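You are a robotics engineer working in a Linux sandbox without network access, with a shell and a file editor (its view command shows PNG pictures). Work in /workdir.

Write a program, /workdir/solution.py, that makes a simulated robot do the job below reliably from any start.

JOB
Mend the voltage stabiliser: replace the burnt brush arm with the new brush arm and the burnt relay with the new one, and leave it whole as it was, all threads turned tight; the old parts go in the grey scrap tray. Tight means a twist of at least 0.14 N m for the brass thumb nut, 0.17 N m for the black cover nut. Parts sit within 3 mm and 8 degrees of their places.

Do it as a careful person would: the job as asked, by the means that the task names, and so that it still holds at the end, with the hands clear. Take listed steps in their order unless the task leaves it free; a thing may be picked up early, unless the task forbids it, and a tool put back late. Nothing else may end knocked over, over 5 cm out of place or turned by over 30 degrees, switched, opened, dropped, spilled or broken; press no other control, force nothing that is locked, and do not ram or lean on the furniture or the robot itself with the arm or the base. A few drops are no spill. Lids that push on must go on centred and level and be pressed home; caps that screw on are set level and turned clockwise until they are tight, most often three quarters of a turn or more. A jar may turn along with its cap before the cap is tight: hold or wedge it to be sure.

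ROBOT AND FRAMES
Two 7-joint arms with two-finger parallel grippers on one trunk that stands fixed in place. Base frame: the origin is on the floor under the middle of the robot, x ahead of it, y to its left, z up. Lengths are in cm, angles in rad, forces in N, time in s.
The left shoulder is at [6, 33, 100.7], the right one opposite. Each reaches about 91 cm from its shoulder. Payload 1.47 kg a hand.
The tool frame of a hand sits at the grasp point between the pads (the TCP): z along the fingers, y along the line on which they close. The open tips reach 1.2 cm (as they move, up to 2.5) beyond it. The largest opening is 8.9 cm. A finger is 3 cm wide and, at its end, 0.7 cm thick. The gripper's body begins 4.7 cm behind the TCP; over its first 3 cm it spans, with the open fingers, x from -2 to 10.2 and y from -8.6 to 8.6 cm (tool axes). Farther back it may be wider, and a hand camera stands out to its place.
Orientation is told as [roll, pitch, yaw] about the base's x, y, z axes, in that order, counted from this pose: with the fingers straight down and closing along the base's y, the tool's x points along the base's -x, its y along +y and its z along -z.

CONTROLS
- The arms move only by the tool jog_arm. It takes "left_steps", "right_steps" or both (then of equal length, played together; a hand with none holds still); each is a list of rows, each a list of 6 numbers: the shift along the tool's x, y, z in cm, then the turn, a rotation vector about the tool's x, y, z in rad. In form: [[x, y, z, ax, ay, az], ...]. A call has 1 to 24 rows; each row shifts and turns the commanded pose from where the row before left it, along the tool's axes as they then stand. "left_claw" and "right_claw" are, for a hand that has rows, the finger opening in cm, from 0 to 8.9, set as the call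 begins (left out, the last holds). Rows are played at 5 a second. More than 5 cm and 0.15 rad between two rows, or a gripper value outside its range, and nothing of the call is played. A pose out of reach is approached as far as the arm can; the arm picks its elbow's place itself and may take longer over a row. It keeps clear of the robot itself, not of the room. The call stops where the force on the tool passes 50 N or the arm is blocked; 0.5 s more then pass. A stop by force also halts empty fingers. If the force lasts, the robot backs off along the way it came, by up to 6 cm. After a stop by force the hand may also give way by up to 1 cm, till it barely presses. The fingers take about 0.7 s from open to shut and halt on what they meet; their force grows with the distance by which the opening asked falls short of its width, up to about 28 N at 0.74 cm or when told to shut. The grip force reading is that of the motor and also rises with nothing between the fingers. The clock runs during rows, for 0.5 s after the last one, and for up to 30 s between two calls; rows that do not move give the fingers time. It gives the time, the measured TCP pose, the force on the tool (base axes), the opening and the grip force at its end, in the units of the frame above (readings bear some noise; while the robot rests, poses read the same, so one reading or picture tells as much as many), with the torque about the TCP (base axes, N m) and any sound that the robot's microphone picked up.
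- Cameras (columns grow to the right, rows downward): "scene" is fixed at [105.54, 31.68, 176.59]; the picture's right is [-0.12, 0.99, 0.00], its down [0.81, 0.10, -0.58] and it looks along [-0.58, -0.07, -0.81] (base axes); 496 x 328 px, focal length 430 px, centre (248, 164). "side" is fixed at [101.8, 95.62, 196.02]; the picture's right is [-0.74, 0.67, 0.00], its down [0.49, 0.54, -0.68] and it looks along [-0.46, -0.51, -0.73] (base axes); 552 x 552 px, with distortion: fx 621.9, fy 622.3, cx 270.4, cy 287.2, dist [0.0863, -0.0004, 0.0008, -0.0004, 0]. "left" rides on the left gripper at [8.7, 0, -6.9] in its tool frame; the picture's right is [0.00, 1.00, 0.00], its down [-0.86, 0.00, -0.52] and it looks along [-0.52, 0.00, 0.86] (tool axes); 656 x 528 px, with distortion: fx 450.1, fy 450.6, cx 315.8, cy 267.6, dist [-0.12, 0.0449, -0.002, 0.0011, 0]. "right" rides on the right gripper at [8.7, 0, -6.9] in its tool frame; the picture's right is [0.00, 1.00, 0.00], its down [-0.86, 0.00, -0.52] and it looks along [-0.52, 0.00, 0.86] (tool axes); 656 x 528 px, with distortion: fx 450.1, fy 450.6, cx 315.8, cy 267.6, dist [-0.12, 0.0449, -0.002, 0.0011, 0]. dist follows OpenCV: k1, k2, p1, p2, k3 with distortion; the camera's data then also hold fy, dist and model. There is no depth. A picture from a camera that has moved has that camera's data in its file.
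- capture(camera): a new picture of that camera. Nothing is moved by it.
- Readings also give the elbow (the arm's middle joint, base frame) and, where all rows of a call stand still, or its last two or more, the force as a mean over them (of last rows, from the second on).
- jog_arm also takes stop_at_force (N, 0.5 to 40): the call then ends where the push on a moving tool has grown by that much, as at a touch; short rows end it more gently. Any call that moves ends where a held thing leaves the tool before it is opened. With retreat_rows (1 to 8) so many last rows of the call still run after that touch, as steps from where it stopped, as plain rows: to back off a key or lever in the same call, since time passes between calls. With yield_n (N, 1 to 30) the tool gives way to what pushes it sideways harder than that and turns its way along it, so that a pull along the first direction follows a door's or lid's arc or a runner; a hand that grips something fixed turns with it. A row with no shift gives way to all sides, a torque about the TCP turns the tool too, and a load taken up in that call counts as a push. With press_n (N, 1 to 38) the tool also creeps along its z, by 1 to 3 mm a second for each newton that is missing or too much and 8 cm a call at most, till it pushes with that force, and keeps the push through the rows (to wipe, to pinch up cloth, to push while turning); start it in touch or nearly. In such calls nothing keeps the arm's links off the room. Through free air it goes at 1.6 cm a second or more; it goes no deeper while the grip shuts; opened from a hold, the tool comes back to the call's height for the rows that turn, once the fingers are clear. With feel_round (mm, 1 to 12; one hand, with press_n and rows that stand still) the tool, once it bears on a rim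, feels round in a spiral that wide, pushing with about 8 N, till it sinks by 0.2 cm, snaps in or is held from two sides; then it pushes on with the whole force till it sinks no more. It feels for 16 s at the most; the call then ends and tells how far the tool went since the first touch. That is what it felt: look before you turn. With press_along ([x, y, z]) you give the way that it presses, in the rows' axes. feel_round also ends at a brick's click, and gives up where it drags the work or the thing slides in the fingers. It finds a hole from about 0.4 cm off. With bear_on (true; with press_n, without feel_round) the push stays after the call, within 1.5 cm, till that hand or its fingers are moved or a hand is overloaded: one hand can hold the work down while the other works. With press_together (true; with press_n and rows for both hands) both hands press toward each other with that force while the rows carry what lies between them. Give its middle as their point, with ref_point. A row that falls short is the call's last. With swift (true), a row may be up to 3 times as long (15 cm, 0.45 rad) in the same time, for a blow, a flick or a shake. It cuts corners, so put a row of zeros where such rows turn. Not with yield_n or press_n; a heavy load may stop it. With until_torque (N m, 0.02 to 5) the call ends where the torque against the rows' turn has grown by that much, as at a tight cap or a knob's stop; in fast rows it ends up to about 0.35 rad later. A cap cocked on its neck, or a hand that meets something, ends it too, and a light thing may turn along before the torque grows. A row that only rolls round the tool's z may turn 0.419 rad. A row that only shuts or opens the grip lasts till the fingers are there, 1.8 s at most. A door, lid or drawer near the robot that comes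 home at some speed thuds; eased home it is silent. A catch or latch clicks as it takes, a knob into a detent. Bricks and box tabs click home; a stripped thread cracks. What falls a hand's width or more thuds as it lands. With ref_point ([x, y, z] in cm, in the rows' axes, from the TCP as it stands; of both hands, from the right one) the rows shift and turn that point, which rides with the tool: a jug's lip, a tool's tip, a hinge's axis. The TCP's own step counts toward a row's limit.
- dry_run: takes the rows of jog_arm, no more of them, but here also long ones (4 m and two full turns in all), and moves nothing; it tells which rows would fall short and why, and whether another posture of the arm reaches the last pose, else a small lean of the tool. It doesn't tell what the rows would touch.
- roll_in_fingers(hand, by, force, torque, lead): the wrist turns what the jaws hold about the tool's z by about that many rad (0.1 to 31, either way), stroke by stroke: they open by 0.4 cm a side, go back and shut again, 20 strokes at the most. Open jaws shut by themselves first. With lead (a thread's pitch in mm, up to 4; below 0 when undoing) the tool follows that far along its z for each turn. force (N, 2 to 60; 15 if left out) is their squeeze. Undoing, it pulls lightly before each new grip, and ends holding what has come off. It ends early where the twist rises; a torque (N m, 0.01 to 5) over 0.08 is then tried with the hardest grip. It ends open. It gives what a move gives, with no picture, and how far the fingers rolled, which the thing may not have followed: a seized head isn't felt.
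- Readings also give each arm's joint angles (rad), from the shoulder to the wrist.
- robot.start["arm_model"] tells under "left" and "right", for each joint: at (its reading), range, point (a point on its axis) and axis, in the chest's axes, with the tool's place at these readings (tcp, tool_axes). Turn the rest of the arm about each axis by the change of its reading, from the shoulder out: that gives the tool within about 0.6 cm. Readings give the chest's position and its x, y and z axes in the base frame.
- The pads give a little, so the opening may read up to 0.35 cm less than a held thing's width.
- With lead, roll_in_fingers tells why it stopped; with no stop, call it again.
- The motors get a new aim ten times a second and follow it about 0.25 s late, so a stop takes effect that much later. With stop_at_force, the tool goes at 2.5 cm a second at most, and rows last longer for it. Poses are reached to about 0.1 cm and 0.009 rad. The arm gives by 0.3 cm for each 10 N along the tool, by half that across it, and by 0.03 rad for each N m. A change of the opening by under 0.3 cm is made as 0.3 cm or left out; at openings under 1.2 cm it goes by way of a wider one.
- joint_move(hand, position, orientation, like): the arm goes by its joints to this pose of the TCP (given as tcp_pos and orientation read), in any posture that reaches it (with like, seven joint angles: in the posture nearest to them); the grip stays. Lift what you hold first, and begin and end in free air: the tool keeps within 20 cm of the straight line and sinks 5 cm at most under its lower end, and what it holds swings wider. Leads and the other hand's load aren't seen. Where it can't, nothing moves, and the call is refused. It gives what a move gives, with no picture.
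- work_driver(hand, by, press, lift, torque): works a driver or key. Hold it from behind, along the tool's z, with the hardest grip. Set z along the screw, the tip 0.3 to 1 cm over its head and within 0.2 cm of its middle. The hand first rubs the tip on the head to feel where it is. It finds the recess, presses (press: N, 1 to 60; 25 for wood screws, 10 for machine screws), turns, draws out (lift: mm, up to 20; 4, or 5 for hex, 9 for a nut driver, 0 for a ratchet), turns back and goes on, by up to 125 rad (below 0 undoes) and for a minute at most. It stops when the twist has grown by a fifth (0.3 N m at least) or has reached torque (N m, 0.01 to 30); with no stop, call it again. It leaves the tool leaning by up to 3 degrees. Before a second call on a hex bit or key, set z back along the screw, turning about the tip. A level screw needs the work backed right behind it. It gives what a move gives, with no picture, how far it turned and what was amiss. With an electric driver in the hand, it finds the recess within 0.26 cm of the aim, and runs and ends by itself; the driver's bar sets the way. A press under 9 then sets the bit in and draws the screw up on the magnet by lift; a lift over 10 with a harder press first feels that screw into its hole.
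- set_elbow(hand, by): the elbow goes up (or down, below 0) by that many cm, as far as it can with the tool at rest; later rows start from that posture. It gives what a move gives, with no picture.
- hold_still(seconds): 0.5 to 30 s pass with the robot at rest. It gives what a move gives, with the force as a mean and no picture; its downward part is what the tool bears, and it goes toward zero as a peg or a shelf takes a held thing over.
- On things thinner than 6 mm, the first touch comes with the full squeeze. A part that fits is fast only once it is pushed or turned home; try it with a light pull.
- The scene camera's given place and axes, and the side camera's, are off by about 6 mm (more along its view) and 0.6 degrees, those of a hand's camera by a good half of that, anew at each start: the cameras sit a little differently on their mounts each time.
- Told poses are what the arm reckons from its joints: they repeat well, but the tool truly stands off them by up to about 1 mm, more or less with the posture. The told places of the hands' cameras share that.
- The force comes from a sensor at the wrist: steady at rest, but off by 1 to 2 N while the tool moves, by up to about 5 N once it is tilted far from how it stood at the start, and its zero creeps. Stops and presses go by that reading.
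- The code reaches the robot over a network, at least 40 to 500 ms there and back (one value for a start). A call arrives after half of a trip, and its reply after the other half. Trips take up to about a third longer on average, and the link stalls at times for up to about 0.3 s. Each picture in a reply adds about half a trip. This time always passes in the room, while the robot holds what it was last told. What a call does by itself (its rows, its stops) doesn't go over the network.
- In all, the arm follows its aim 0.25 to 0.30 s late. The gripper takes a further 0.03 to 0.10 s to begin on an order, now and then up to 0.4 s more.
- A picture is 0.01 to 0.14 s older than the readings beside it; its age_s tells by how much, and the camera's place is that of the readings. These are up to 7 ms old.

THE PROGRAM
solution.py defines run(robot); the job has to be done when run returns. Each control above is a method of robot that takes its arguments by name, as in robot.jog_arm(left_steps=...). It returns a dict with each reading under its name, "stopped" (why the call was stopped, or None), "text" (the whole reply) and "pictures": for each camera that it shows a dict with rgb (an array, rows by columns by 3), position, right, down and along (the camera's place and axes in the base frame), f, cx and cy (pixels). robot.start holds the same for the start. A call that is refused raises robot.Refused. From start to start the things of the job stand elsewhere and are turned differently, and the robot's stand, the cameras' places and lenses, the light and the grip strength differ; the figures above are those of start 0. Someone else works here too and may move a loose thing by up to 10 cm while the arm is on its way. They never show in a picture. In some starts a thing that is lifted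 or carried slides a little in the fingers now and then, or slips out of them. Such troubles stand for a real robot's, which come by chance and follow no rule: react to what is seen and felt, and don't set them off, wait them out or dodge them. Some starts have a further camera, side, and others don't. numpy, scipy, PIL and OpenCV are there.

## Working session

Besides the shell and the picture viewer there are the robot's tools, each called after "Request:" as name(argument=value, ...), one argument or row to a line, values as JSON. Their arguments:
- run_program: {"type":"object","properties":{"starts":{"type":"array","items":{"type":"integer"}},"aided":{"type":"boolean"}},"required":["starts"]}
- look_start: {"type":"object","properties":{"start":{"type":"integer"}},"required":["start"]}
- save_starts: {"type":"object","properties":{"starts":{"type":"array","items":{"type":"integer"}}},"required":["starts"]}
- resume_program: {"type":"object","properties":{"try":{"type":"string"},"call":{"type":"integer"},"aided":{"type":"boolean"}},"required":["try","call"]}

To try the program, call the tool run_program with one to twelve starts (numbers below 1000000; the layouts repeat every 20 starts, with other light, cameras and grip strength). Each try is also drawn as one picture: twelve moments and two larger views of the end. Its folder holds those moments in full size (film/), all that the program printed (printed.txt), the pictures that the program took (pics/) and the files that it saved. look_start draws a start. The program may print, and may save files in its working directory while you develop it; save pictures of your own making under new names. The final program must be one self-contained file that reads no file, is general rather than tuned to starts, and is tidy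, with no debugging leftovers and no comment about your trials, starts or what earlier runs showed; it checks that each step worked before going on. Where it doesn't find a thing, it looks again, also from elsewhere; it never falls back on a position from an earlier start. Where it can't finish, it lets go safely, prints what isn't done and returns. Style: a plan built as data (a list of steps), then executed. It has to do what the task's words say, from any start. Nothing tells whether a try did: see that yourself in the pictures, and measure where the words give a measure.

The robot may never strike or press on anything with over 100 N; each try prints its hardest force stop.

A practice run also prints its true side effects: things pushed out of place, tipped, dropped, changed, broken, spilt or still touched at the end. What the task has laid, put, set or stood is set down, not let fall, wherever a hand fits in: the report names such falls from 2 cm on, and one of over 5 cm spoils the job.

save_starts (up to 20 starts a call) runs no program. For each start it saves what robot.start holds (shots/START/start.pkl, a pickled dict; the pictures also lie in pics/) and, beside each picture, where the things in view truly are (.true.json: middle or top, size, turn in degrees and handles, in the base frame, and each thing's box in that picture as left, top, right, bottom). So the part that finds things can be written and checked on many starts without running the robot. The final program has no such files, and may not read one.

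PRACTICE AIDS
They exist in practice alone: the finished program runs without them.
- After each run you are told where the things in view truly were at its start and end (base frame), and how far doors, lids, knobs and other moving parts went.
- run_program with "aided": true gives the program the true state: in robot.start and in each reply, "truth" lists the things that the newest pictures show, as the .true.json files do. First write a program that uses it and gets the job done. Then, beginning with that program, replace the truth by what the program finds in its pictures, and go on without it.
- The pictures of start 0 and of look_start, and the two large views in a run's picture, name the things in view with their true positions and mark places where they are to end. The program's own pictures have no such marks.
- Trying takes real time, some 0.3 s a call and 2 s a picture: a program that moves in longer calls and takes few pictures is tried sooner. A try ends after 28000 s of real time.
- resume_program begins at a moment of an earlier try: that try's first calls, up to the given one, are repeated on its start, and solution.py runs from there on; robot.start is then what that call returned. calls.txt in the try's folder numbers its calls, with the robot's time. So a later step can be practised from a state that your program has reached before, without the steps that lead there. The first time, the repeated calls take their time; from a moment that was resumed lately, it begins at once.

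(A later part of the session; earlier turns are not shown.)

```bash
cd /workdir; cat src/e_bench.py
```

```text
# ---------------------------------------------------------------- what is known of the bench

BENCH_GUESS = 76.0
GOOD = 0.5  # the grade from which a fit is believed
FIXTURES = ("cover", "chassis", "spares tray", "scrap tray")


class Bench:
    """Where the things are, and the looks and moves of the left hand that keep track of them."""

    def __init__(self, robot):
        self.robot = robot
        self.left, self.right = Hand(robot, "left"), Hand(robot, "right")
        self.level = BENCH_GUESS
        self.at = {}  # where each thing was last seen or put
        self.solids = {name: list(shape.solids) for name, shape in SHAPES.items()}
        self.fitted = {"chassis", "cover", "first cover nut", "second cover nut",
                       "brass nut", "burnt arm", "burnt relay"}
        self.seats = {name: seat.pose for name, seat in SEATS.items()}
        self.astray = set()  # the parts that may have fallen over or away
        self.held, self.grip, self.grasp = None, None, None  # the part in the left hand, and its pose in the tool's frame
        self.grid = np.stack(np.meshgrid(np.arange(15.0, 95), np.arange(-60.0, 110), indexing="ij"), -1)
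        self.bare = None  # the cells of the grid where the bench is bare
        self.reserved = {}  # the places kept free for things

    def seat(self, name):
        return self.at["chassis"] @ self.seats[name]

    def middle(self, name):
        return self.at[name] @ SHAPES[name].middle

    def casing(self):
        """What is to be seen of the stabiliser."""
        return "cover" if "cover" in self.fitted else "chassis"

    def update(self, name, pose):
        """Notes a thing's new pose; what is fitted to the stabiliser goes along with it."""
        if name == self.casing():
            change = pose @ self.at[name].inverse()
            self.at.update({other: change @ self.at[other] for other in self.fitted if other in self.at})
        self.at[name] = pose

    def relief(self, without=None):
        """The heights of all things but the part in the hand; of one more, only the body is left out."""
        return Relief(self.level, [pose @ solid for name, pose in self.at.items()
                                   if name != self.held and (name == without or name not in self.astray)
                                   for solid in self.solids[name][name == without:]])

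    # ---- moving

    def travel(self, goal, claw=None):
        """Goes to a pose, or to as near above it as is safe, in an arc over what stands in the way."""
        hand, relief, gap = self.left, self.relief(), 1.2 if self.held else 2.0
        load = self.grasp @ SHAPES[self.held].points if self.held else np.zeros((0, 3))

        def clear(pose, *openings):
            points = np.concatenate([load, *(p for o in openings for p in hand_points(round(o, 1), round(o, 1)))])
            return pose.p[2] + gap - relief.gap(pose @ points, 2.0)

        openings = hand.opening, hand.opening if claw is None else claw
        if clear(hand.pose, *openings) > hand.pose.p[2] + 0.3:
            hand.move(hand.within_reach(hand.pose.at_height(clear(hand.pose, *openings))), pace=1.5)
        way = hand.way_to(hand.within_reach(goal.at_height(max(goal.p[2], clear(goal, *openings)))), 2.8)
        need, index = np.array([clear(pose, *openings) for pose in way]), np.arange(len(way))
        heights = (need - 2.0 * np.maximum(np.abs(index - index[:, None]) - 1, 0)).max(1)
        way = [hand.within_reach(pose.at_height(max(height, pose.p[2]))) for pose, height in zip(way, heights)]
        if way[0].p[2] > hand.pose.p[2] + 1:
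            hand.move(way[0], pace=2.0)
        hand.arrive([hand.pose] + way[1:], claw)

    def descend(self, goal, claw=None):
        """Goes to above a pose, and then warily down to it."""
        self.travel(goal, claw)
        if length(goal.p - self.left.pose.p) > 0.3 and self.left.feel(goal, 7, 0.5):
            raise Trouble("the hand met something on its way down")

    # ---- looking

    def look(self):
        """A picture of the left camera, with the part in the hand left out."""
        view = self.left.view()
        return view.hide(view.tool @ self.grasp @ SHAPES[self.held].points) if self.held else view

    def look_at(self, place, distance, twist=None):
        """A picture from over a place; with no twist given, the wrist stays about as it is."""
        twist = np.clip(self.left.twist, -2, 2) if twist is None else twist
        self.travel(self.left.over(place, distance, twist), None if self.held else 7.0)
        return self.look()

    def sight(self, name, view, span=0.0):
        """Fits a thing in a view, at or within a span of where it was last seen."""
        shape, last = SHAPES[name], self.at[name]
        pose, grade = match([view], shape, around(last, 0.25))
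        if grade < 0.65 and span:
            others = [p for other, p in self.at.items() if other not in (name, self.held, *FIXTURES)]
            elsewhere, rival = spot(view, shape, last, span, avoid=() if name in FIXTURES else others)
            if rival > grade + 0.1:
                pose, grade = elsewhere, rival
        if grade < GOOD:
            return False
        if shape.period == np.pi and pose.R[:, 0] @ last.R[:, 0] < 0:
            pose = ends_swapped(shape, pose, pose.R[:, 2])
        self.update(name, pose)
        return True

    def find(self, name, twist=None):
        """Looks for a thing from above its last place, and then from elsewhere."""
        if name in self.fitted:
            name = self.casing()
        if name not in self.astray:
            near = 15 if name in FIXTURES else 11
            for distance, turn in ((near, twist), (22, 0.0), (22, 2.1), (22, -2.1))[:4 if name in FIXTURES else 2]:
                last = self.at[name]
                if self.sight(name, self.look_at(self.aim(name), distance, turn), 13):
                    if self.at[name].away(last) > 1:
                        self.look_round(name)
                        self.sight(name, self.look_at(self.aim(name), near, twist), 2)
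                    return
        if name in FIXTURES and name not in self.astray:
            raise Trouble(f"the {name} is not to be seen")
        self.locate(name)

    def aim(self, name):
        """The place to point at for a good view of a thing."""
        return self.at[name] @ [0, 0, 4] if name in ("cover", "chassis") else self.middle(name)

    def look_round(self, name):
        """Checks on the big things beside one that has moved."""
        beside = [other for other in FIXTURES if other not in (name, self.held, *self.astray)
                  and (other not in self.fitted or other == self.casing()) and self.at[other].away(self.at[name]) < 20]
        for other in beside:
            self.sight(other, self.look_at(self.aim(other), 20), 13)

    def locate(self, name):
        """Searches for a part that may lie anywhere and on any side, in wider and wider steps along the bench."""
        self.astray.add(name)
        self.fitted.discard(name)
        shape, last = SHAPES[name], self.middle(name)
        for shift in ((0, 0), (0, 0), (-6, 16), (-6, -16), (8, 16), (8, -16), (0, 36), (0, -36)):
            centre = np.r_[last[:2] + shift, self.level + 2]
            turn = np.clip(self.left.twist, -0.5, 0.5) + 0.0
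            views = [self.look_at(centre, 21, turn + twist) for twist in (0.0, 2.0, -2.0)]
            for other in FIXTURES:
                if other != name and other not in self.fitted - {self.casing()} and length(self.aim(other) - centre) < 16:
                    self.sight(other, views[0], 13)
            pose, grade = self.scan(name, views, centre)
            if grade > 0.3:
                views = [self.look_at(pose @ shape.middle, 12, turn + twist) for twist in (-2.0, 0.0, 2.0)]
                pose, grade = refit(views, shape, pose)
            if grade >= 0.42:
                self.at[name] = at_rest(shape, pose)
                self.astray.discard(name)
                self.note_if_fitted(name)
                return
        raise Trouble(f"the {name} is not to be seen")

    def scan(self, name, views, centre):
        """The best fit of a stray part in some views, lying on whatever is near a centre."""
        shape, relief = SHAPES[name], self.relief()
        if name == "cover":
            seeds = [Pose(centre).at_height(self.level + z) for z in (-0.8, 1.4)]
            return max((spot(view, shape, seed, 16, range(6)) for view in views for seed in seeds), key=lambda m: m[1])
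        places = centre + lattice(15, 0.4, np.arange(-1.6, 11, 0.45))
        lying = (places[:, 2] > relief.under(places, 0) - 0.1) & (places[:, 2] < relief.under(places, 1.2) + shape.size)
        return hunt(views, shape, places[lying])

    def note_if_fitted(self, name):
        """Counts a part that has dropped back onto its stud or into its socket as fitted."""
        if name not in self.seats or any(SEATS[other] is SEATS[name] for other in self.fitted & set(SEATS)):
            return
        offset = self.seat(name).inverse() @ self.at[name]
        if length(offset.p[:2]) < 0.5 and offset.tilt < 0.25 and abs(offset.p[2]) < 0.7 * SEATS[name].entry:
            self.fitted.add(name)

    # ---- the first looks

    def survey(self):
        """Finds the stabiliser, the trays and the bare bench."""
        height = BENCH_GUESS + 30
        self.right.swing(pointing_down(44, -20, height, -0.3))
        views = [self.right.view()]
        self.right.move(self.right_rest())
        self.left.swing(pointing_down(44, 58, height, -0.3))
        views.append(self.left.view())
        for y, yaw in ((30, 0.9), (6, 0.4)):
            self.left.move(pointing_down(48, y, height, yaw))
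            views.append(self.left.view())
        views.append(room_view(self.robot.capture(camera="scene")["pictures"]["scene"]))
        for name in ("cover", "spares tray", "scrap tray"):
            for y in (-5, 20, 45, None):
                pose, grade = max((spot(view, SHAPES[name], upright(55, 10, BENCH_GUESS), 55, (0, 1, 2, 5))
                                   for view in views[::-1]), key=lambda m: m[1])
                if grade >= GOOD + 0.05 or y is None:
                    break
                self.left.move(self.left.over(np.array([58, y, BENCH_GUESS]), 32, 1.5))
                views.append(self.left.view())
            if grade < GOOD:
                raise Trouble(f"the {name} is not to be seen")
            self.at[name] = pose.at_height(BENCH_GUESS)
        self.at["chassis"] = self.at["cover"]
        self.at.update({name: self.seat(name) for name in ("first cover nut", "second cover nut")})
        self.map_bench(views)

    def map_bench(self, views):
        cells = np.dstack([self.grid, np.full(self.grid.shape[:2], self.level)])
        wood, votes = 0.0, 0.0
        for view in views:
            pixels = view.project(cells)
            seen = view.sees(pixels) & ((cells - view.camera.p) @ view.camera.R[:, 2] > 5)
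            wood = wood + seen * view.sample(cv2.GaussianBlur(view.cue("wood"), (0, 0), 2), pixels)
            votes = votes + seen
        self.bare = cv2.medianBlur((wood > 0.4 * np.maximum(votes, 1)).astype(np.uint8), 5)

    def right_rest(self):
        return pointing_down(28, -52, self.level + 30, 1.2)

    def touch(self, spot_, yaw):
        """Feels with the shut finger tips for a surface near a point, and gives its height."""
        hand = self.left
        probe = pointing_down(*spot_, yaw).raised(tip_reach(0))
        probe = min(probe, probe.turned(np.pi), key=lambda pose: abs(hand.twist_at(pose)))
        self.descend(probe.raised(1.8), 0)
        if not hand.feel(probe.raised(-1.8), 3, 0.2):
            raise Trouble("the finger tips found nothing to touch")
        touched = hand.pose
        hand.move(touched.raised(0.5))
        hand.feel(touched.raised(-0.4), 3, 0.06)
        return hand.pose.p[2] - tip_reach(0)

    def calibrate(self):
        """Feels for the height of the cover, and corrects the left camera's mount by views of it."""
        hand = self.left
        hand.mount[:] = 0
        self.find("cover", 0.0)
        cover = self.at["cover"]
        spots_ = [cover @ [-s * 2.5, s * 3.6, COVER_TOP] for s in (1, -1)]
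        self.level = self.touch(min(spots_, key=lambda p: hand.overreach(pointing_down(*p))), cover.yaw) - COVER_TOP
        rise = self.level - cover.p[2]
        self.at = {name: pose.raised(rise) for name, pose in self.at.items()}
        along, views = rot_z(hand.linkage.bearing(cover.p)), []
        for shift, twist, height in (((0, 0), -2.3, 17), ((0, 0), -0.8, 23), ((0, 0), 0.8, 17), ((0, 0), 2.3, 23),
                                     ((-6, 6), 1.2, 18), ((-6, -6), -1.2, 18)):
            self.travel(hand.down_at(cover.p + along @ [*shift, rise + height], twist), 8.9)
            views.append(hand.view())
        nuts = [piece for s in (1, -1) for piece in (circle(7 * s, 4 * s, 10.6, 1.17, "-red", -1),
                                                     circle(7 * s, 4 * s, 10.6, 0.27, count=12))]
        edges = Samples(*SHAPES["cover"].edges.pieces, *nuts)
        pose, share, _ = fit(views, edges, self.at["cover"], reaches=(24, 16, 10, 6, 4, 3, 2), calibrate=True)
        if share < 0.6 or length(hand.mount[:3]) > 1.5:
            raise Trouble("the camera's views of the cover do not agree")
        self.update("cover", pose)

    def find_spares(self):
        """Finds the new parts in their tray."""
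        self.find("spares tray", 0.0)
        tray = self.at["spares tray"]
        views = [self.look_at(tray.p, 16, twist) for twist in (0.6, -1.5)]
        for name, height in (("new arm", 1.4), ("new relay", 1.7)):
            pose, grade = max((spot(view, SHAPES[name], tray.raised(height), 7) for view in views), key=lambda m: m[1])
            if grade >= GOOD:
                self.at[name] = pose
                self.solids["spares tray"].append(tray.inverse() @ pose @ HOLDERS[name])
            else:
                self.at[name] = tray
                self.locate(name)
        if self.at["new relay"].R[:, 0] @ self.at["new arm"].R[:, 0] < 0:
            self.at["new relay"] = self.at["new relay"].turned(np.pi)

    def inspect(self):
        """Finds which way round the open chassis stands, and where its parts sit."""
        chassis, shape = self.at["chassis"], SHAPES["chassis"]
        for twist in (None, 2.1, -2.1):
            view = self.look_at(self.aim("chassis"), 17, twist)
            pose, grade = match([view], shape, around(chassis, 0.25) + around(chassis.turned(np.pi), 0.25))
            if grade < GOOD:
                pose, grade = spot(view, shape, chassis, 13)
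            if grade >= GOOD:
                break
        else:
            raise Trouble("the open chassis is not to be seen")
        if np.cos(pose.yaw - chassis.yaw) < 0:
            for name in ("cover", "first cover nut", "second cover nut"):
                self.seats[name] = upright(0, 0, 0, np.pi) @ self.seats[name]
        self.at["chassis"] = pose
        self.at.update({name: self.seat(name) for name in ("brass nut", "burnt arm", "burnt relay")})

    # ---- free places

    def free_places(self, name, footprint):
        """Poses on the bare bench that have room for a footprint, the nearest to the stabiliser first."""
        taken = np.ones_like(self.bare)
        for other, pose in [*self.at.items(), *self.reserved.items()]:
            if other != name or other in self.fitted:
                outline = (pose @ SHAPES[other].points)[:, :2] - self.grid[0, 0]
                cv2.fillConvexPoly(taken, cv2.convexHull(outline[:, ::-1].round().astype(np.int32)), 0)
        inland = cv2.distanceTransform(np.pad(self.bare, 1), cv2.DIST_L2, 5)[1:-1, 1:-1]
        room = np.minimum(inland + 2.5, cv2.distanceTransform(taken, cv2.DIST_L2, 5)) * self.bare
        chassis, shoulder, found = self.at["chassis"], self.left.linkage.shoulder, []
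        for turn in (0, 0.5, -0.5, 1, -1, np.pi / 2)[:6 if len(footprint) > 1 else 1]:
            cells = np.argwhere(room > 4)
            spread = (footprint @ rot_z(chassis.yaw + turn).T)[:, :2].round().astype(int)
            covered = np.clip(cells[:, None] + spread, 0, np.array(room.shape) - 1)
            for cell, least in zip(cells, room[covered[..., 0], covered[..., 1]].min(1)):
                pose = upright(*self.grid[tuple(cell)], self.level, chassis.yaw + turn)
                radius = length((pose.p - shoulder)[:2])
                if least > 4 and 36 < radius < 65:
                    found.append((pose.away(chassis) + 4 * max(7.5 - least, 0) + 4 * abs(turn) + max(45 - radius, 0), pose))
        return [pose for _, pose in sorted(found, key=lambda f: f[0])]
```

```bash
cd /workdir; cat src/f_job.py
```

```text
# ---------------------------------------------------------------- handling the parts

TWISTS = {"brass nut": 0.24, "first cover nut": 0.27, "second cover nut": 0.27}  # N m, well over tight
HANDLE = grip_from_above(SHAPES["cover"], 10.15)._replace(opening=3.4)


class Job(Bench):
    """The steps of the job. Each can be run again after a trouble, from whatever state that has left."""

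    def __init__(self, robot):
        super().__init__(robot)
        self.home = None  # where the stabiliser stood, while it is drawn nearer
        self.holding_down = False

    def fits(self, tool, grip, relief):
        """Whether the hand can be at a pose, and come to it from above."""
        hand = self.left
        return (hand.overreach(tool.raised(4)) <= 0 and abs(hand.twist_at(tool)) < 2.8
                and relief.room(tool, grip) > 0.17 and hand.linkage.ease(tool) > 0.1)

    def strain(self, tool):
        """A cost for how far the wrist is rolled at a pose."""
        return 0.1 * self.left.twist_at(tool) ** 2

    def choices(self, name, *places):
        """The grips that fit a part where it lies, best first; the wrist's roll at further places counts too."""
        part, relief = self.at[name], self.relief(without=name)
        options = grips(SHAPES[name], part)
        if name == "cover":
            options = [HANDLE, HANDLE._replace(pose=HANDLE.pose.turned(np.pi))]
        options.sort(key=lambda grip: grip.cost + sum(self.strain(p @ grip.pose) for p in (part, *places)))
        return (grip for grip in options if self.fits(part @ grip.pose, grip, relief))

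    def reach(self, name, grip):
        """Brings the open fingers down around a part, after a last look."""
        hand, shape = self.left, SHAPES[name]
        seen = self.casing() if name in self.fitted else name
        last = self.at[name]
        self.descend((last @ grip.pose).raised(shape.size * (name != "cover") + 0.8 + 2 * (name == "cover")), grip.opening)
        if not self.sight(seen, self.look()) and seen == name:
            self.find(name)
            if self.at[name].away(last) > 0.5:
                raise Trouble(f"the {name} is no longer where it was")
            self.descend((last @ grip.pose).raised(3.2), grip.opening)
        goal = self.at[name] @ grip.pose
        hand.move(goal.at_height(hand.pose.p[2]))
        if hand.feel(goal, 6, 0.4):
            raise Trouble(f"the fingers met something on their way to the {name}")
        hand.settle(goal)

    def shut_on(self, name, grip):
        hand = self.left
        hand.claw(0)
        if abs(hand.opening - grip.width + 0.03) > 0.3:
            hand.claw(grip.opening)
            raise Trouble(f"the fingers did not close on the {name}")

    def keep(self, name, grip):
        """Notes that a part is in the hand: squared and centred by the fingers."""
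        planned, shape = grip.pose.inverse(), SHAPES[name]
        miss = self.left.pose.inverse() @ self.middle(name) - planned @ shape.middle
        self.held, self.grip, self.grasp = name, grip, planned.shifted(np.clip(miss, -0.3, 0.3) * [1, 0, 1])
        self.left.load = grip.width

    def take(self, name, grip):
        """Picks a part up."""
        self.reach(name, grip)
        self.shut_on(name, grip)
        self.keep(name, grip)
        self.lift_out(name)

    def lift_out(self, name):
        """Draws the part in the hand straight up, until it is free of its seat."""
        hand, fitted = self.left, name in self.fitted
        self.fitted.discard(name)
        if hand.feel(hand.pose.raised(SEATS[name].entry + 0.4 if fitted else 1.2), 9, 0.4):
            raise Trouble(f"the {name} is caught")
        if name == "cover":
            hand.move(hand.pose.raised(8 * fitted + 0.5), pace=0.8)

    def measure_grasp(self, view):
        """Corrects how the part sits in the fingers, where it may have slid."""
        shape, start = SHAPES[self.held], view.tool @ self.grasp
        starts = [start] + [start.shifted(view.tool.R @ by) for by in ([0, 0, 0.4], [0.3, 0, 0.2], [-0.3, 0, 0.2])]
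        pose, grade = match([view], shape, starts, range(6) if self.held == "cover" else (0, 2, 4), 0.25, 0.2, view.tool.R)
        if grade >= GOOD:
            self.grasp = view.tool.inverse() @ pose

    def let_go(self, rest):
        hand, name = self.left, self.held
        hand.ease_off(rest)
        self.at[name] = hand.pose @ self.grasp
        hand.load, self.held = 0.0, None
        hand.claw(self.grip.opening)

    def landing(self, name, grip, grasp, axes, place, relief):
        """The tool's pose with a part's middle over a place and lowered to rest, and the gap then left under it."""
        shape = SHAPES[name]
        tool = Pose(place - axes @ (grasp @ shape.middle), axes)
        under_part, under_hand = relief.gap(tool @ grasp @ shape.points, 0.8), relief.room(tool, grip) - 0.2
        return tool.raised(-min(under_part, under_hand)), max(under_part - under_hand, 0.0)

    def set_down(self, goal):
        """Lowers the part in the hand until it rests, near a pose of the tool, and lets it go."""
        hand = self.left
        self.descend(goal.raised(2.2))
        rest = hand.weigh()
        if not hand.feel(goal.raised(0.5), 4, 0.3) and not hand.feel(goal.raised(-1.2)):
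            raise Trouble(f"the {self.held} found nothing to rest on")
        self.let_go(rest)

    # ---- parking parts, and standing them up

    def parking(self, name, options):
        """A grip out of some, and the tool's pose that then sets a part on the bench as upright as it can be."""
        hand, shape, relief = self.left, SHAPES[name], self.relief()
        places = self.free_places(name, np.zeros((1, 3)))
        if not places:
            raise Trouble("there is no free place on the bench")
        flat, ways = Relief(self.level, []), []
        for grip, grasp in options:
            up = grasp.R[:, 2] * (-np.sign(grasp.R[2, 2]) if shape.period == 0 else 1)
            side = np.cross([0, 1, 0], up if abs(up[1]) < 0.5 else grasp.R[:, 0])
            for top, rank in ((up, 0), (side, 8), (-side, 8), (np.cross(side, [0, 1, 0]), 9), (np.cross([0, 1, 0], side), 9)):
                tilt = np.arctan2(top[0], -top[2])
                for short in (0.0, 0.4)[:1 + (rank == 0 and shape.high[2] < 2)]:
                    lean = tilt - np.clip(tilt, -short, short)
                    if abs(top[1]) < 0.5 and -0.75 < lean < 1.15 and top @ up > -0.5:
                        axes = DOWN @ rot([0, -lean, 0])
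                        drop = self.landing(name, grip, grasp, axes, places[0].p, flat)[1]
                        if drop < 0.6 * (shape.high[2] < 2 or rank > 0) + 0.02:
                            ways.append((grip.cost + rank + abs(lean) + 2 * drop + 2 * short, grip, grasp, lean))
        for _, grip, grasp, lean in sorted(ways, key=lambda way: way[0])[:40]:
            for place in places[:400:20]:
                turns = [hand.down_at(place.p, twist).R @ rot([0, -lean, 0]) for twist in (0, 0.8, -0.8, 1.6, -1.6, 2.4, -2.4)]
                outward = rot_z(hand.linkage.bearing(place.p))[:, 0] * bool(shape.period)
                for axes in sorted(turns, key=lambda R: round(R @ grasp.R[:, 2] @ outward * 2)):
                    tool, _ = self.landing(name, grip, grasp, axes, place.p, flat)
                    if self.fits(tool, grip, relief):
                        return grip, tool
        raise Trouble(f"there is no way to set the {name} down")

    def park(self):
        """Sets the part in the hand down on a free place of the bench."""
        name = self.held
        if name == "cover":
            goal = self.reserved["cover"].raised(-0.8) @ self.grasp.inverse()
        else:
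            _, goal = self.parking(name, [(self.grip, self.grasp)])
        self.set_down(goal)
        pose = self.at[name]
        if name == "cover" or (SHAPES[name].period == 0 and abs(pose.R[2, 2]) > 0.99):
            pose = at_rest(SHAPES[name], pose)
            self.at[name] = pose.raised(self.level - (pose @ SHAPES[name].points)[:, 2].min())
        else:
            self.astray.add(name)

    def stand_up(self, name):
        """Moves a loose part to the open bench, turning it towards upright."""
        options = [(grip, grip.pose.inverse()) for grip in self.choices(name)]
        if not options:
            raise Trouble(f"there is no way to grip the {name}")
        grip, _ = self.parking(name, options)
        self.take(name, grip)
        self.park()

    # ---- taking parts out

    def nut_grip(self, name, twist):
        grip, seat = grip_from_above(SHAPES[name], 0.28), self.seat(name)
        self.at[name] = seat
        return grip._replace(pose=seat.inverse() @ self.left.down_at(seat @ grip.pose.p, twist))

    def wind_back(self, name, grip, twist, height):
        """Rolls the open fingers back for a new stroke, and keeps them centred on a nut."""
        hand = self.left
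        hand.roll(twist - hand.twist, then=[STILL])
        centred = Pose(self.seat(name) @ grip.pose.p, rot_z(hand.pose.yaw + np.pi) @ DOWN).raised(height)
        if length(centred.p - hand.pose.p) > 0.12:
            hand.move(centred)

    def unscrew(self, name):
        """Turns a nut off its stud, and keeps hold of it."""
        hand, grip = self.left, self.nut_grip(name, STROKE)
        self.reach(name, grip)
        for stroke in range(14):
            height = min(0.08 * stroke, 0.45)
            if stroke:
                self.wind_back(name, grip, STROKE, height)
            rest = hand.weigh()
            self.shut_on(name, grip)
            hand.roll(-STROKE - hand.twist, PITCH, then=[hand.rise(0.2), STILL, STILL, STILL])
            if hand.force[2] - rest > -1.8:
                hand.jog([hand.rise(0.3), STILL, STILL, STILL])
                if hand.force[2] - rest > -2.5:
                    self.at[name] = hand.pose @ grip.pose.inverse()
                    self.keep(name, grip)
                    self.lift_out(name)
                    return
                hand.jog([hand.rise(-0.3)])
            hand.jog([hand.rise(-0.2)])
            hand.claw(grip.opening)
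        raise Trouble(f"the {name} does not come off")

    def hold_pose(self):
        """The right hand's pose with its finger tips on a wall beside the relay, and the side of that wall."""
        hand, chassis, found = self.right, self.at["chassis"], []
        for side, along in ((-1, 6.9), (1, 4.8)):
            for bearing, worth in ((50, 1.0), (130, 1.0), (35, 0.5), (22, 0.3)):
                for tilt in np.radians([60, 68, 52]):
                    roll = -side * np.pi / 2 * (1 if bearing < 90 else -1)
                    R = leaning(chassis.yaw + side * np.radians(bearing) + np.pi, tilt, roll)
                    lowest = min((R @ [0, y, tip_reach(0)] for y in (-0.6, 0.6)), key=lambda p: p[2])
                    pose = Pose(chassis @ [along, side * 5.85, WALL_TOP] - lowest, R)
                    ease = min(hand.linkage.ease(pose), hand.linkage.ease(pose.raised(9)), 0.6)
                    found.append((worth * ease * (1 if side < 0 else 0.25), side, pose))
        ease, side, pose = max(found, key=lambda f: f[0])
        if ease <= 0:
            raise Trouble("the right hand cannot reach the chassis")
        return pose, side

    def hold_down(self, pose):
        hand = self.right
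        self.holding_down = True
        hand.claw(0)
        hand.swing(pose.raised(9))
        hand.move(pose.raised(1.5), pace=2.0)
        hand.settle(pose.raised(1.5))
        if not hand.feel(pose.raised(-0.8), 4) or abs(hand.pose.p[2] - pose.p[2]) > 0.6:
            raise Trouble("the right hand missed the chassis")
        hand.press(30, 2, bear_on=True)

    def release_chassis(self):
        hand = self.right
        if self.holding_down:
            hand.follow(hand.way_to(hand.pose.raised(10), 1.5))
            hand.swing(self.right_rest())
            self.holding_down = False

    def unplug(self, name):
        """Pulls a relay out of its socket while the right hand holds the chassis down."""
        hand = self.left
        pose, side = self.hold_pose()
        grip = grip_from_above(SHAPES[name], 1.0, side * np.pi / 2)._replace(width=2.8, opening=3.8)
        self.at[name] = self.seat(name)
        self.travel((self.at[name] @ grip.pose).raised(12), grip.opening)
        self.hold_down(pose)
        self.reach(name, grip)
        rest, start = hand.weigh(), hand.pose.p[2]
        self.shut_on(name, grip)
        self.keep(name, grip)
        for _ in range(12):
            hand.jog([hand.rise(0.15)] * 2 + [STILL] * 3)
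            if hand.pose.p[2] > start + 1.1 and hand.force[2] - rest > -3:
                self.fitted.discard(name)
                hand.move(hand.pose.raised(5), pace=1.5)
                return self.release_chassis()
            if hand.force[2] - rest < -41:
                break
        raise Trouble(f"the {name} does not come out")

    def fetch(self, name):
        """Gets a part into the hand, off its seat or from wherever it lies."""
        if self.held == name:
            return
        self.find(name, STROKE - 0.6 if name in TWISTS and name in self.fitted else None)
        if name in self.fitted and name in TWISTS:
            return self.unscrew(name)
        if name in self.fitted and SEATS[name] is RELAY_SEAT:
            return self.unplug(name)
        grip = next(self.choices(name), None)
        if grip is None:
            raise Trouble(f"there is no way to grip the {name}")
        self.take(name, grip)

    def take_off(self, name):
        """Takes a part off the stabiliser and sets it on the bench."""
        self.fetch(name)
        self.park()

    def scrap_pose(self):
        """The tool's pose that lays the part in the hand on a free part of the scrap tray's floor."""
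        hand, relief, tray, shape = self.left, self.relief(), self.at["scrap tray"], SHAPES[self.held]
        bearing, found = hand.linkage.bearing(tray.p), []
        for tilt in np.radians([0, 12, 24, 36, 46, 55, 63]):
            for twist in (0, np.pi / 2, -np.pi / 2):
                axes = leaning(bearing, tilt, np.pi + twist)
                for shift in lattice(3, 1.0):
                    tool, drop = self.landing(self.held, self.grip, self.grasp, axes, tray @ shift, relief)
                    part = tray.inverse() @ tool @ self.grasp @ shape.points
                    spare = (SHAPES["scrap tray"].high - np.abs(part))[:, :2].min()
                    if spare > 1.2 and part[:, 2].min() < 1.3 and hand.overreach(tool.raised(5)) <= 0:
                        crowding = max(3 - length(shift), 0) * 0.15 + max(2.2 - spare, 0)
                        found.append((tilt + 0.2 * abs(twist) + 2 * drop + crowding, tool))
        for _, tool in sorted(found, key=lambda f: f[0]):
            if hand.linkage.ease(tool) > 0.1:
                return tool
        raise Trouble("there is no way into the scrap tray")

    def scrap(self, name):
        """Lays a burnt part in the scrap tray."""
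        self.fetch(name)
        self.measure_grasp(self.left.view())
        self.find("scrap tray", 0.0)
        self.descend(self.scrap_pose().raised(4))
        last = self.at["scrap tray"]
        if not self.sight("scrap tray", self.look(), 13) or self.at["scrap tray"].away(last) > 0.6:
            self.find("scrap tray", 0.0)
        self.set_down(self.scrap_pose())

    # ---- putting parts in

    def seating(self, name, grip, grasp, relief):
        """The tool's pose that has a part on its seat, if there is room for the hand."""
        turns = np.arange(0, 2 * np.pi, np.pi / 6) if SHAPES[name].period == 0 else [0.0]
        tools = sorted((self.seat(name).turned(turn) @ grasp.inverse() for turn in turns), key=self.strain)
        return next((tool for tool in tools if self.fits(tool, grip, relief)), None)

    def fetch_for_seat(self, name):
        """Gets a part into the hand in a grip with which it can be put on its seat."""
        for _ in range(5):
            if self.held != name:
                self.find(name)
            if self.held == name or name in self.fitted:
                self.fetch(name)
                if self.seating(name, self.grip, self.grasp, self.relief()):
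                    return
                self.park()
                continue
            relief, seats = self.relief(without=name), [self.seat(name)] * bool(SHAPES[name].period)
            options = self.choices(name, *seats) if self.at[name].tilt < 0.3 else ()
            grip = next((g for g in options if g.cost < 3 and self.seating(name, g, g.pose.inverse(), relief)), None)
            if grip:
                return self.take(name, grip)
            self.stand_up(name)
        raise Trouble(f"the {name} cannot be held the right way")

    def present(self, name):
        """Brings a part to just above its seat. Gives the tool's pose with the part seated, and the free force."""
        hand, entry = self.left, 8.8 if name == "cover" else SEATS[name].entry
        if not self.held:
            self.find("chassis")
        self.fetch_for_seat(name)
        planned = self.seating(name, self.grip, self.grasp, self.relief())
        seated = self.seat(name).inverse() @ planned @ self.grasp
        self.travel(planned.raised(entry + 1.4))
        if name != "cover" and not self.sight(self.casing(), self.look(), 13):
            self.find("chassis")
        self.descend((self.seat(name) @ seated @ self.grasp.inverse()).raised(entry + 1.4))
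        view = hand.view()
        self.measure_grasp(view)
        if name != "cover":
            self.sight(self.casing(), view.hide(view.tool @ self.grasp @ SHAPES[name].points))
        goal = self.seat(name) @ seated @ self.grasp.inverse()
        hand.move(goal.raised(entry + 0.5), pace=0.5)
        hand.settle(goal.raised(entry + 0.5))
        return goal, hand.weigh()

    def thread_on(self, goal, rest, depth):
        """Lowers a part over its studs, feeling round where it catches. Tells whether it got to within a depth."""
        hand = self.left
        for _ in range(3):
            hand.feel(hand.pose.at_height(goal.p[2] - 0.4), 3.5, 0.12 if hand.pose.p[2] < goal.p[2] + 3 else 0.25)
            for options in ({}, {"feel_round": 4}):
                caught = hand.pose.p[2]
                if caught - goal.p[2] < depth:
                    return True
                hand.press(7, 0.4 if options else 1, **options)
                if hand.pose.p[2] < caught - 0.3:
                    break
            else:
                return False
            hand.ease_off(rest)
        return hand.pose.p[2] - goal.p[2] < depth

    def leave_fitted(self, name, rest):
        self.let_go(rest)
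        self.fitted.add(name)
        self.at[name] = self.seat(name)

    def put_on(self, name):
        """Puts the cover over its studs, or the brush arm over its stud and pin."""
        hand = self.left
        goal, rest = self.present(name)
        if not self.thread_on(goal, rest, 0.35 if name == "cover" else 1.2):
            raise Trouble(f"the {name} does not go over its stud")
        hub = hand.pose @ self.grasp
        for turn in (0.07, -0.07, 0.14, -0.14, None):
            if hand.pose.p[2] - goal.p[2] < 0.35:
                return self.leave_fitted(name, rest)
            if turn is None:
                raise Trouble(f"the {name} does not go over its pin")
            hand.move((hub.turned(turn) @ self.grasp.inverse()).raised(0.3))
            hand.feel(hand.pose.at_height(goal.p[2] - 0.4), 4)

    def screw_on(self, name):
        """Puts a nut on its stud and turns it tight."""
        hand = self.left
        if name not in self.fitted:
            goal, rest = self.present(name)
            if not self.thread_on(goal, rest, SEATS[name].entry - 0.3):
                raise Trouble(f"the {name} does not go over its stud")
            self.leave_fitted(name, rest)
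            hand.move(hand.pose.raised(2.5))
        else:
            self.find(name)
        grip = self.nut_grip(name, -STROKE)
        self.reach(name, grip._replace(pose=grip.pose.raised(0.4)))
        for stroke in range(10):
            if stroke:
                self.wind_back(name, grip, -STROKE, max(0.45 - 0.08 * stroke, 0.05))
            self.shut_on(name, grip)
            hand.jog([hand.rise(-0.1)] * (stroke == 0))
            risen = hand.roll(STROKE - hand.twist, PITCH, until_torque=0.12)
            hand.claw(grip.opening)
            if risen and stroke > 2:
                break
        self.wind_back(name, grip, 0.0, 0.05)
        for _ in range(3):
            reply = self.robot.roll_in_fingers(hand="left", by=12, force=28, torque=TWISTS[name], lead=10 * PITCH)
            if "torque asked" in (hand.read(reply) or ""):
                break
            self.wind_back(name, grip, 0.0, 0.05)
        else:
            self.fetch(name)
            raise Trouble(f"the {name} does not get tight")
        top = self.seat(name) @ (SHAPES[name].high * UP)
        if self.touch(top, hand.pose.yaw) - top[2] > 0.25:
            self.fetch(name)
            raise Trouble(f"the {name} is tight before it is down")

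    def plug_in(self, name):
        """Puts a relay's blades into the socket and presses it home."""
        hand = self.left
        if name not in self.fitted:
            goal, rest = self.present(name)
            hand.feel(goal, 3, 0.1)
            hand.press(16, 1.4)
            if hand.pose.p[2] - goal.p[2] > 0.4:
                hand.ease_off(rest + 4)
                hand.press(8, 0.4, feel_round=4)
                for force in (20, 28, 36):
                    if hand.pose.p[2] - goal.p[2] > 0.3:
                        hand.press(force, 1.4)
            if hand.pose.p[2] - goal.p[2] > 0.4:
                hand.ease_off(rest)
                raise Trouble(f"the {name} does not go into its socket")
            self.leave_fitted(name, rest)
        else:
            self.find(name)
        top = self.seat(name) @ (SHAPES[name].high * UP)
        self.touch(top, self.seat(name).yaw)
        hand.press(36, 2)
        hand.move(hand.pose.raised(2))
        if self.touch(top, self.seat(name).yaw) - top[2] > 0.22:
            raise Trouble(f"the {name} is not home")

    # ---- the stabiliser as a whole

    def slide(self, goal):
        """Draws the closed stabiliser over the bench by its handle."""
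        hand, grip = self.left, next(self.choices("cover"), HANDLE)
        self.reach("cover", grip)
        self.shut_on("cover", grip)
        start = hand.pose
        hand.feel(start.shifted((goal.p - self.at["cover"].p) * [1, 1, 0]), 25, 0.3)
        hand.claw(grip.opening)
        self.update("cover", self.at["cover"].shifted((hand.pose.p - start.p) * [1, 1, 0]))
        self.find("cover")
        if self.at["cover"].away(goal) > 1:
            raise Trouble("the stabiliser did not slide to its place")

    def make_room(self):
        """Draws the stabiliser within reach if it is not, and chooses a place for its cover."""
        hand = self.left
        self.find("cover")
        cover = self.at["cover"]
        tools = [pointing_down(*(cover @ p)) for p in ([7, 4, 16], [-7, -4, 16], [0, 0, 24])]
        shift = max((hand.within_reach(tool).p - tool.p for tool in tools), key=length)
        if shift.any():
            self.home = self.home or cover
            self.slide(cover.shifted(shift + 0.7 * unit(shift)))
        places = self.free_places("cover", block((-8.6, 8.6), (-6.1, 6.1), (0,), 2))
        if not places:
            raise Trouble("there is no free place for the cover")
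        self.reserved["cover"] = places[0]

    def put_back(self):
        if self.home:
            self.find("cover")
            self.slide(self.home)

    def recover(self):
        """Frees both hands after a trouble, and notes a part that has left the fingers."""
        hand, name = self.left, self.held
        width, hand.load = hand.load, 0.0
        hand.weigh()
        if name and (hand.opening < 0.4 or name in self.fitted):
            self.held = None
            if name not in self.fitted:
                self.at[name] = hand.pose @ self.grasp
                self.astray.add(name)
            hand.claw(self.grip.opening)
        elif name:
            hand.load = hand.opening
            self.grip = self.grip._replace(width=width)
        hand.feel(hand.within_reach(hand.pose.raised(3)), 15, 0.5)
        self.release_chassis()

    def withdraw(self):
        """Takes the empty left hand away from the bench."""
        if self.held:
            self.park()
        self.travel(self.left.down_at(self.left.linkage.shoulder + [30, 18, 8]), 8.9)


PLAN = [
    ("survey",),
    ("calibrate",),
    ("find_spares",),
    ("make_room",),
    ("take_off", "first cover nut"),
    ("take_off", "second cover nut"),
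    ("take_off", "cover"),
    ("inspect",),
    ("take_off", "brass nut"),
    ("scrap", "burnt arm"),
    ("put_on", "new arm"),
    ("screw_on", "brass nut"),
    ("scrap", "burnt relay"),
    ("plug_in", "new relay"),
    ("put_on", "cover"),
    ("screw_on", "first cover nut"),
    ("screw_on", "second cover nut"),
    ("put_back",),
    ("withdraw",),
]
TRIES = 6


def attempt(job, step, *names):
    """Runs a step until it works. Gives None, or the last trouble."""
    trouble = None
    for _ in range(TRIES):
        try:
            if trouble:
                job.recover()
            getattr(job, step)(*names)
            return None
        except (Trouble, job.robot.Refused) as caught:
            trouble = caught
    return trouble


def run(robot):
    job = Job(robot)
    for index, step in enumerate(PLAN):
        trouble = attempt(job, *step)
        if trouble:
            print(f"Stopped: {trouble}. Not done:", "; ".join(" ".join(s).replace("_", " ") for s in PLAN[index:]))
            attempt(job, "recover")
            attempt(job, "withdraw")
            return
    print("The stabiliser is mended and closed.")
```

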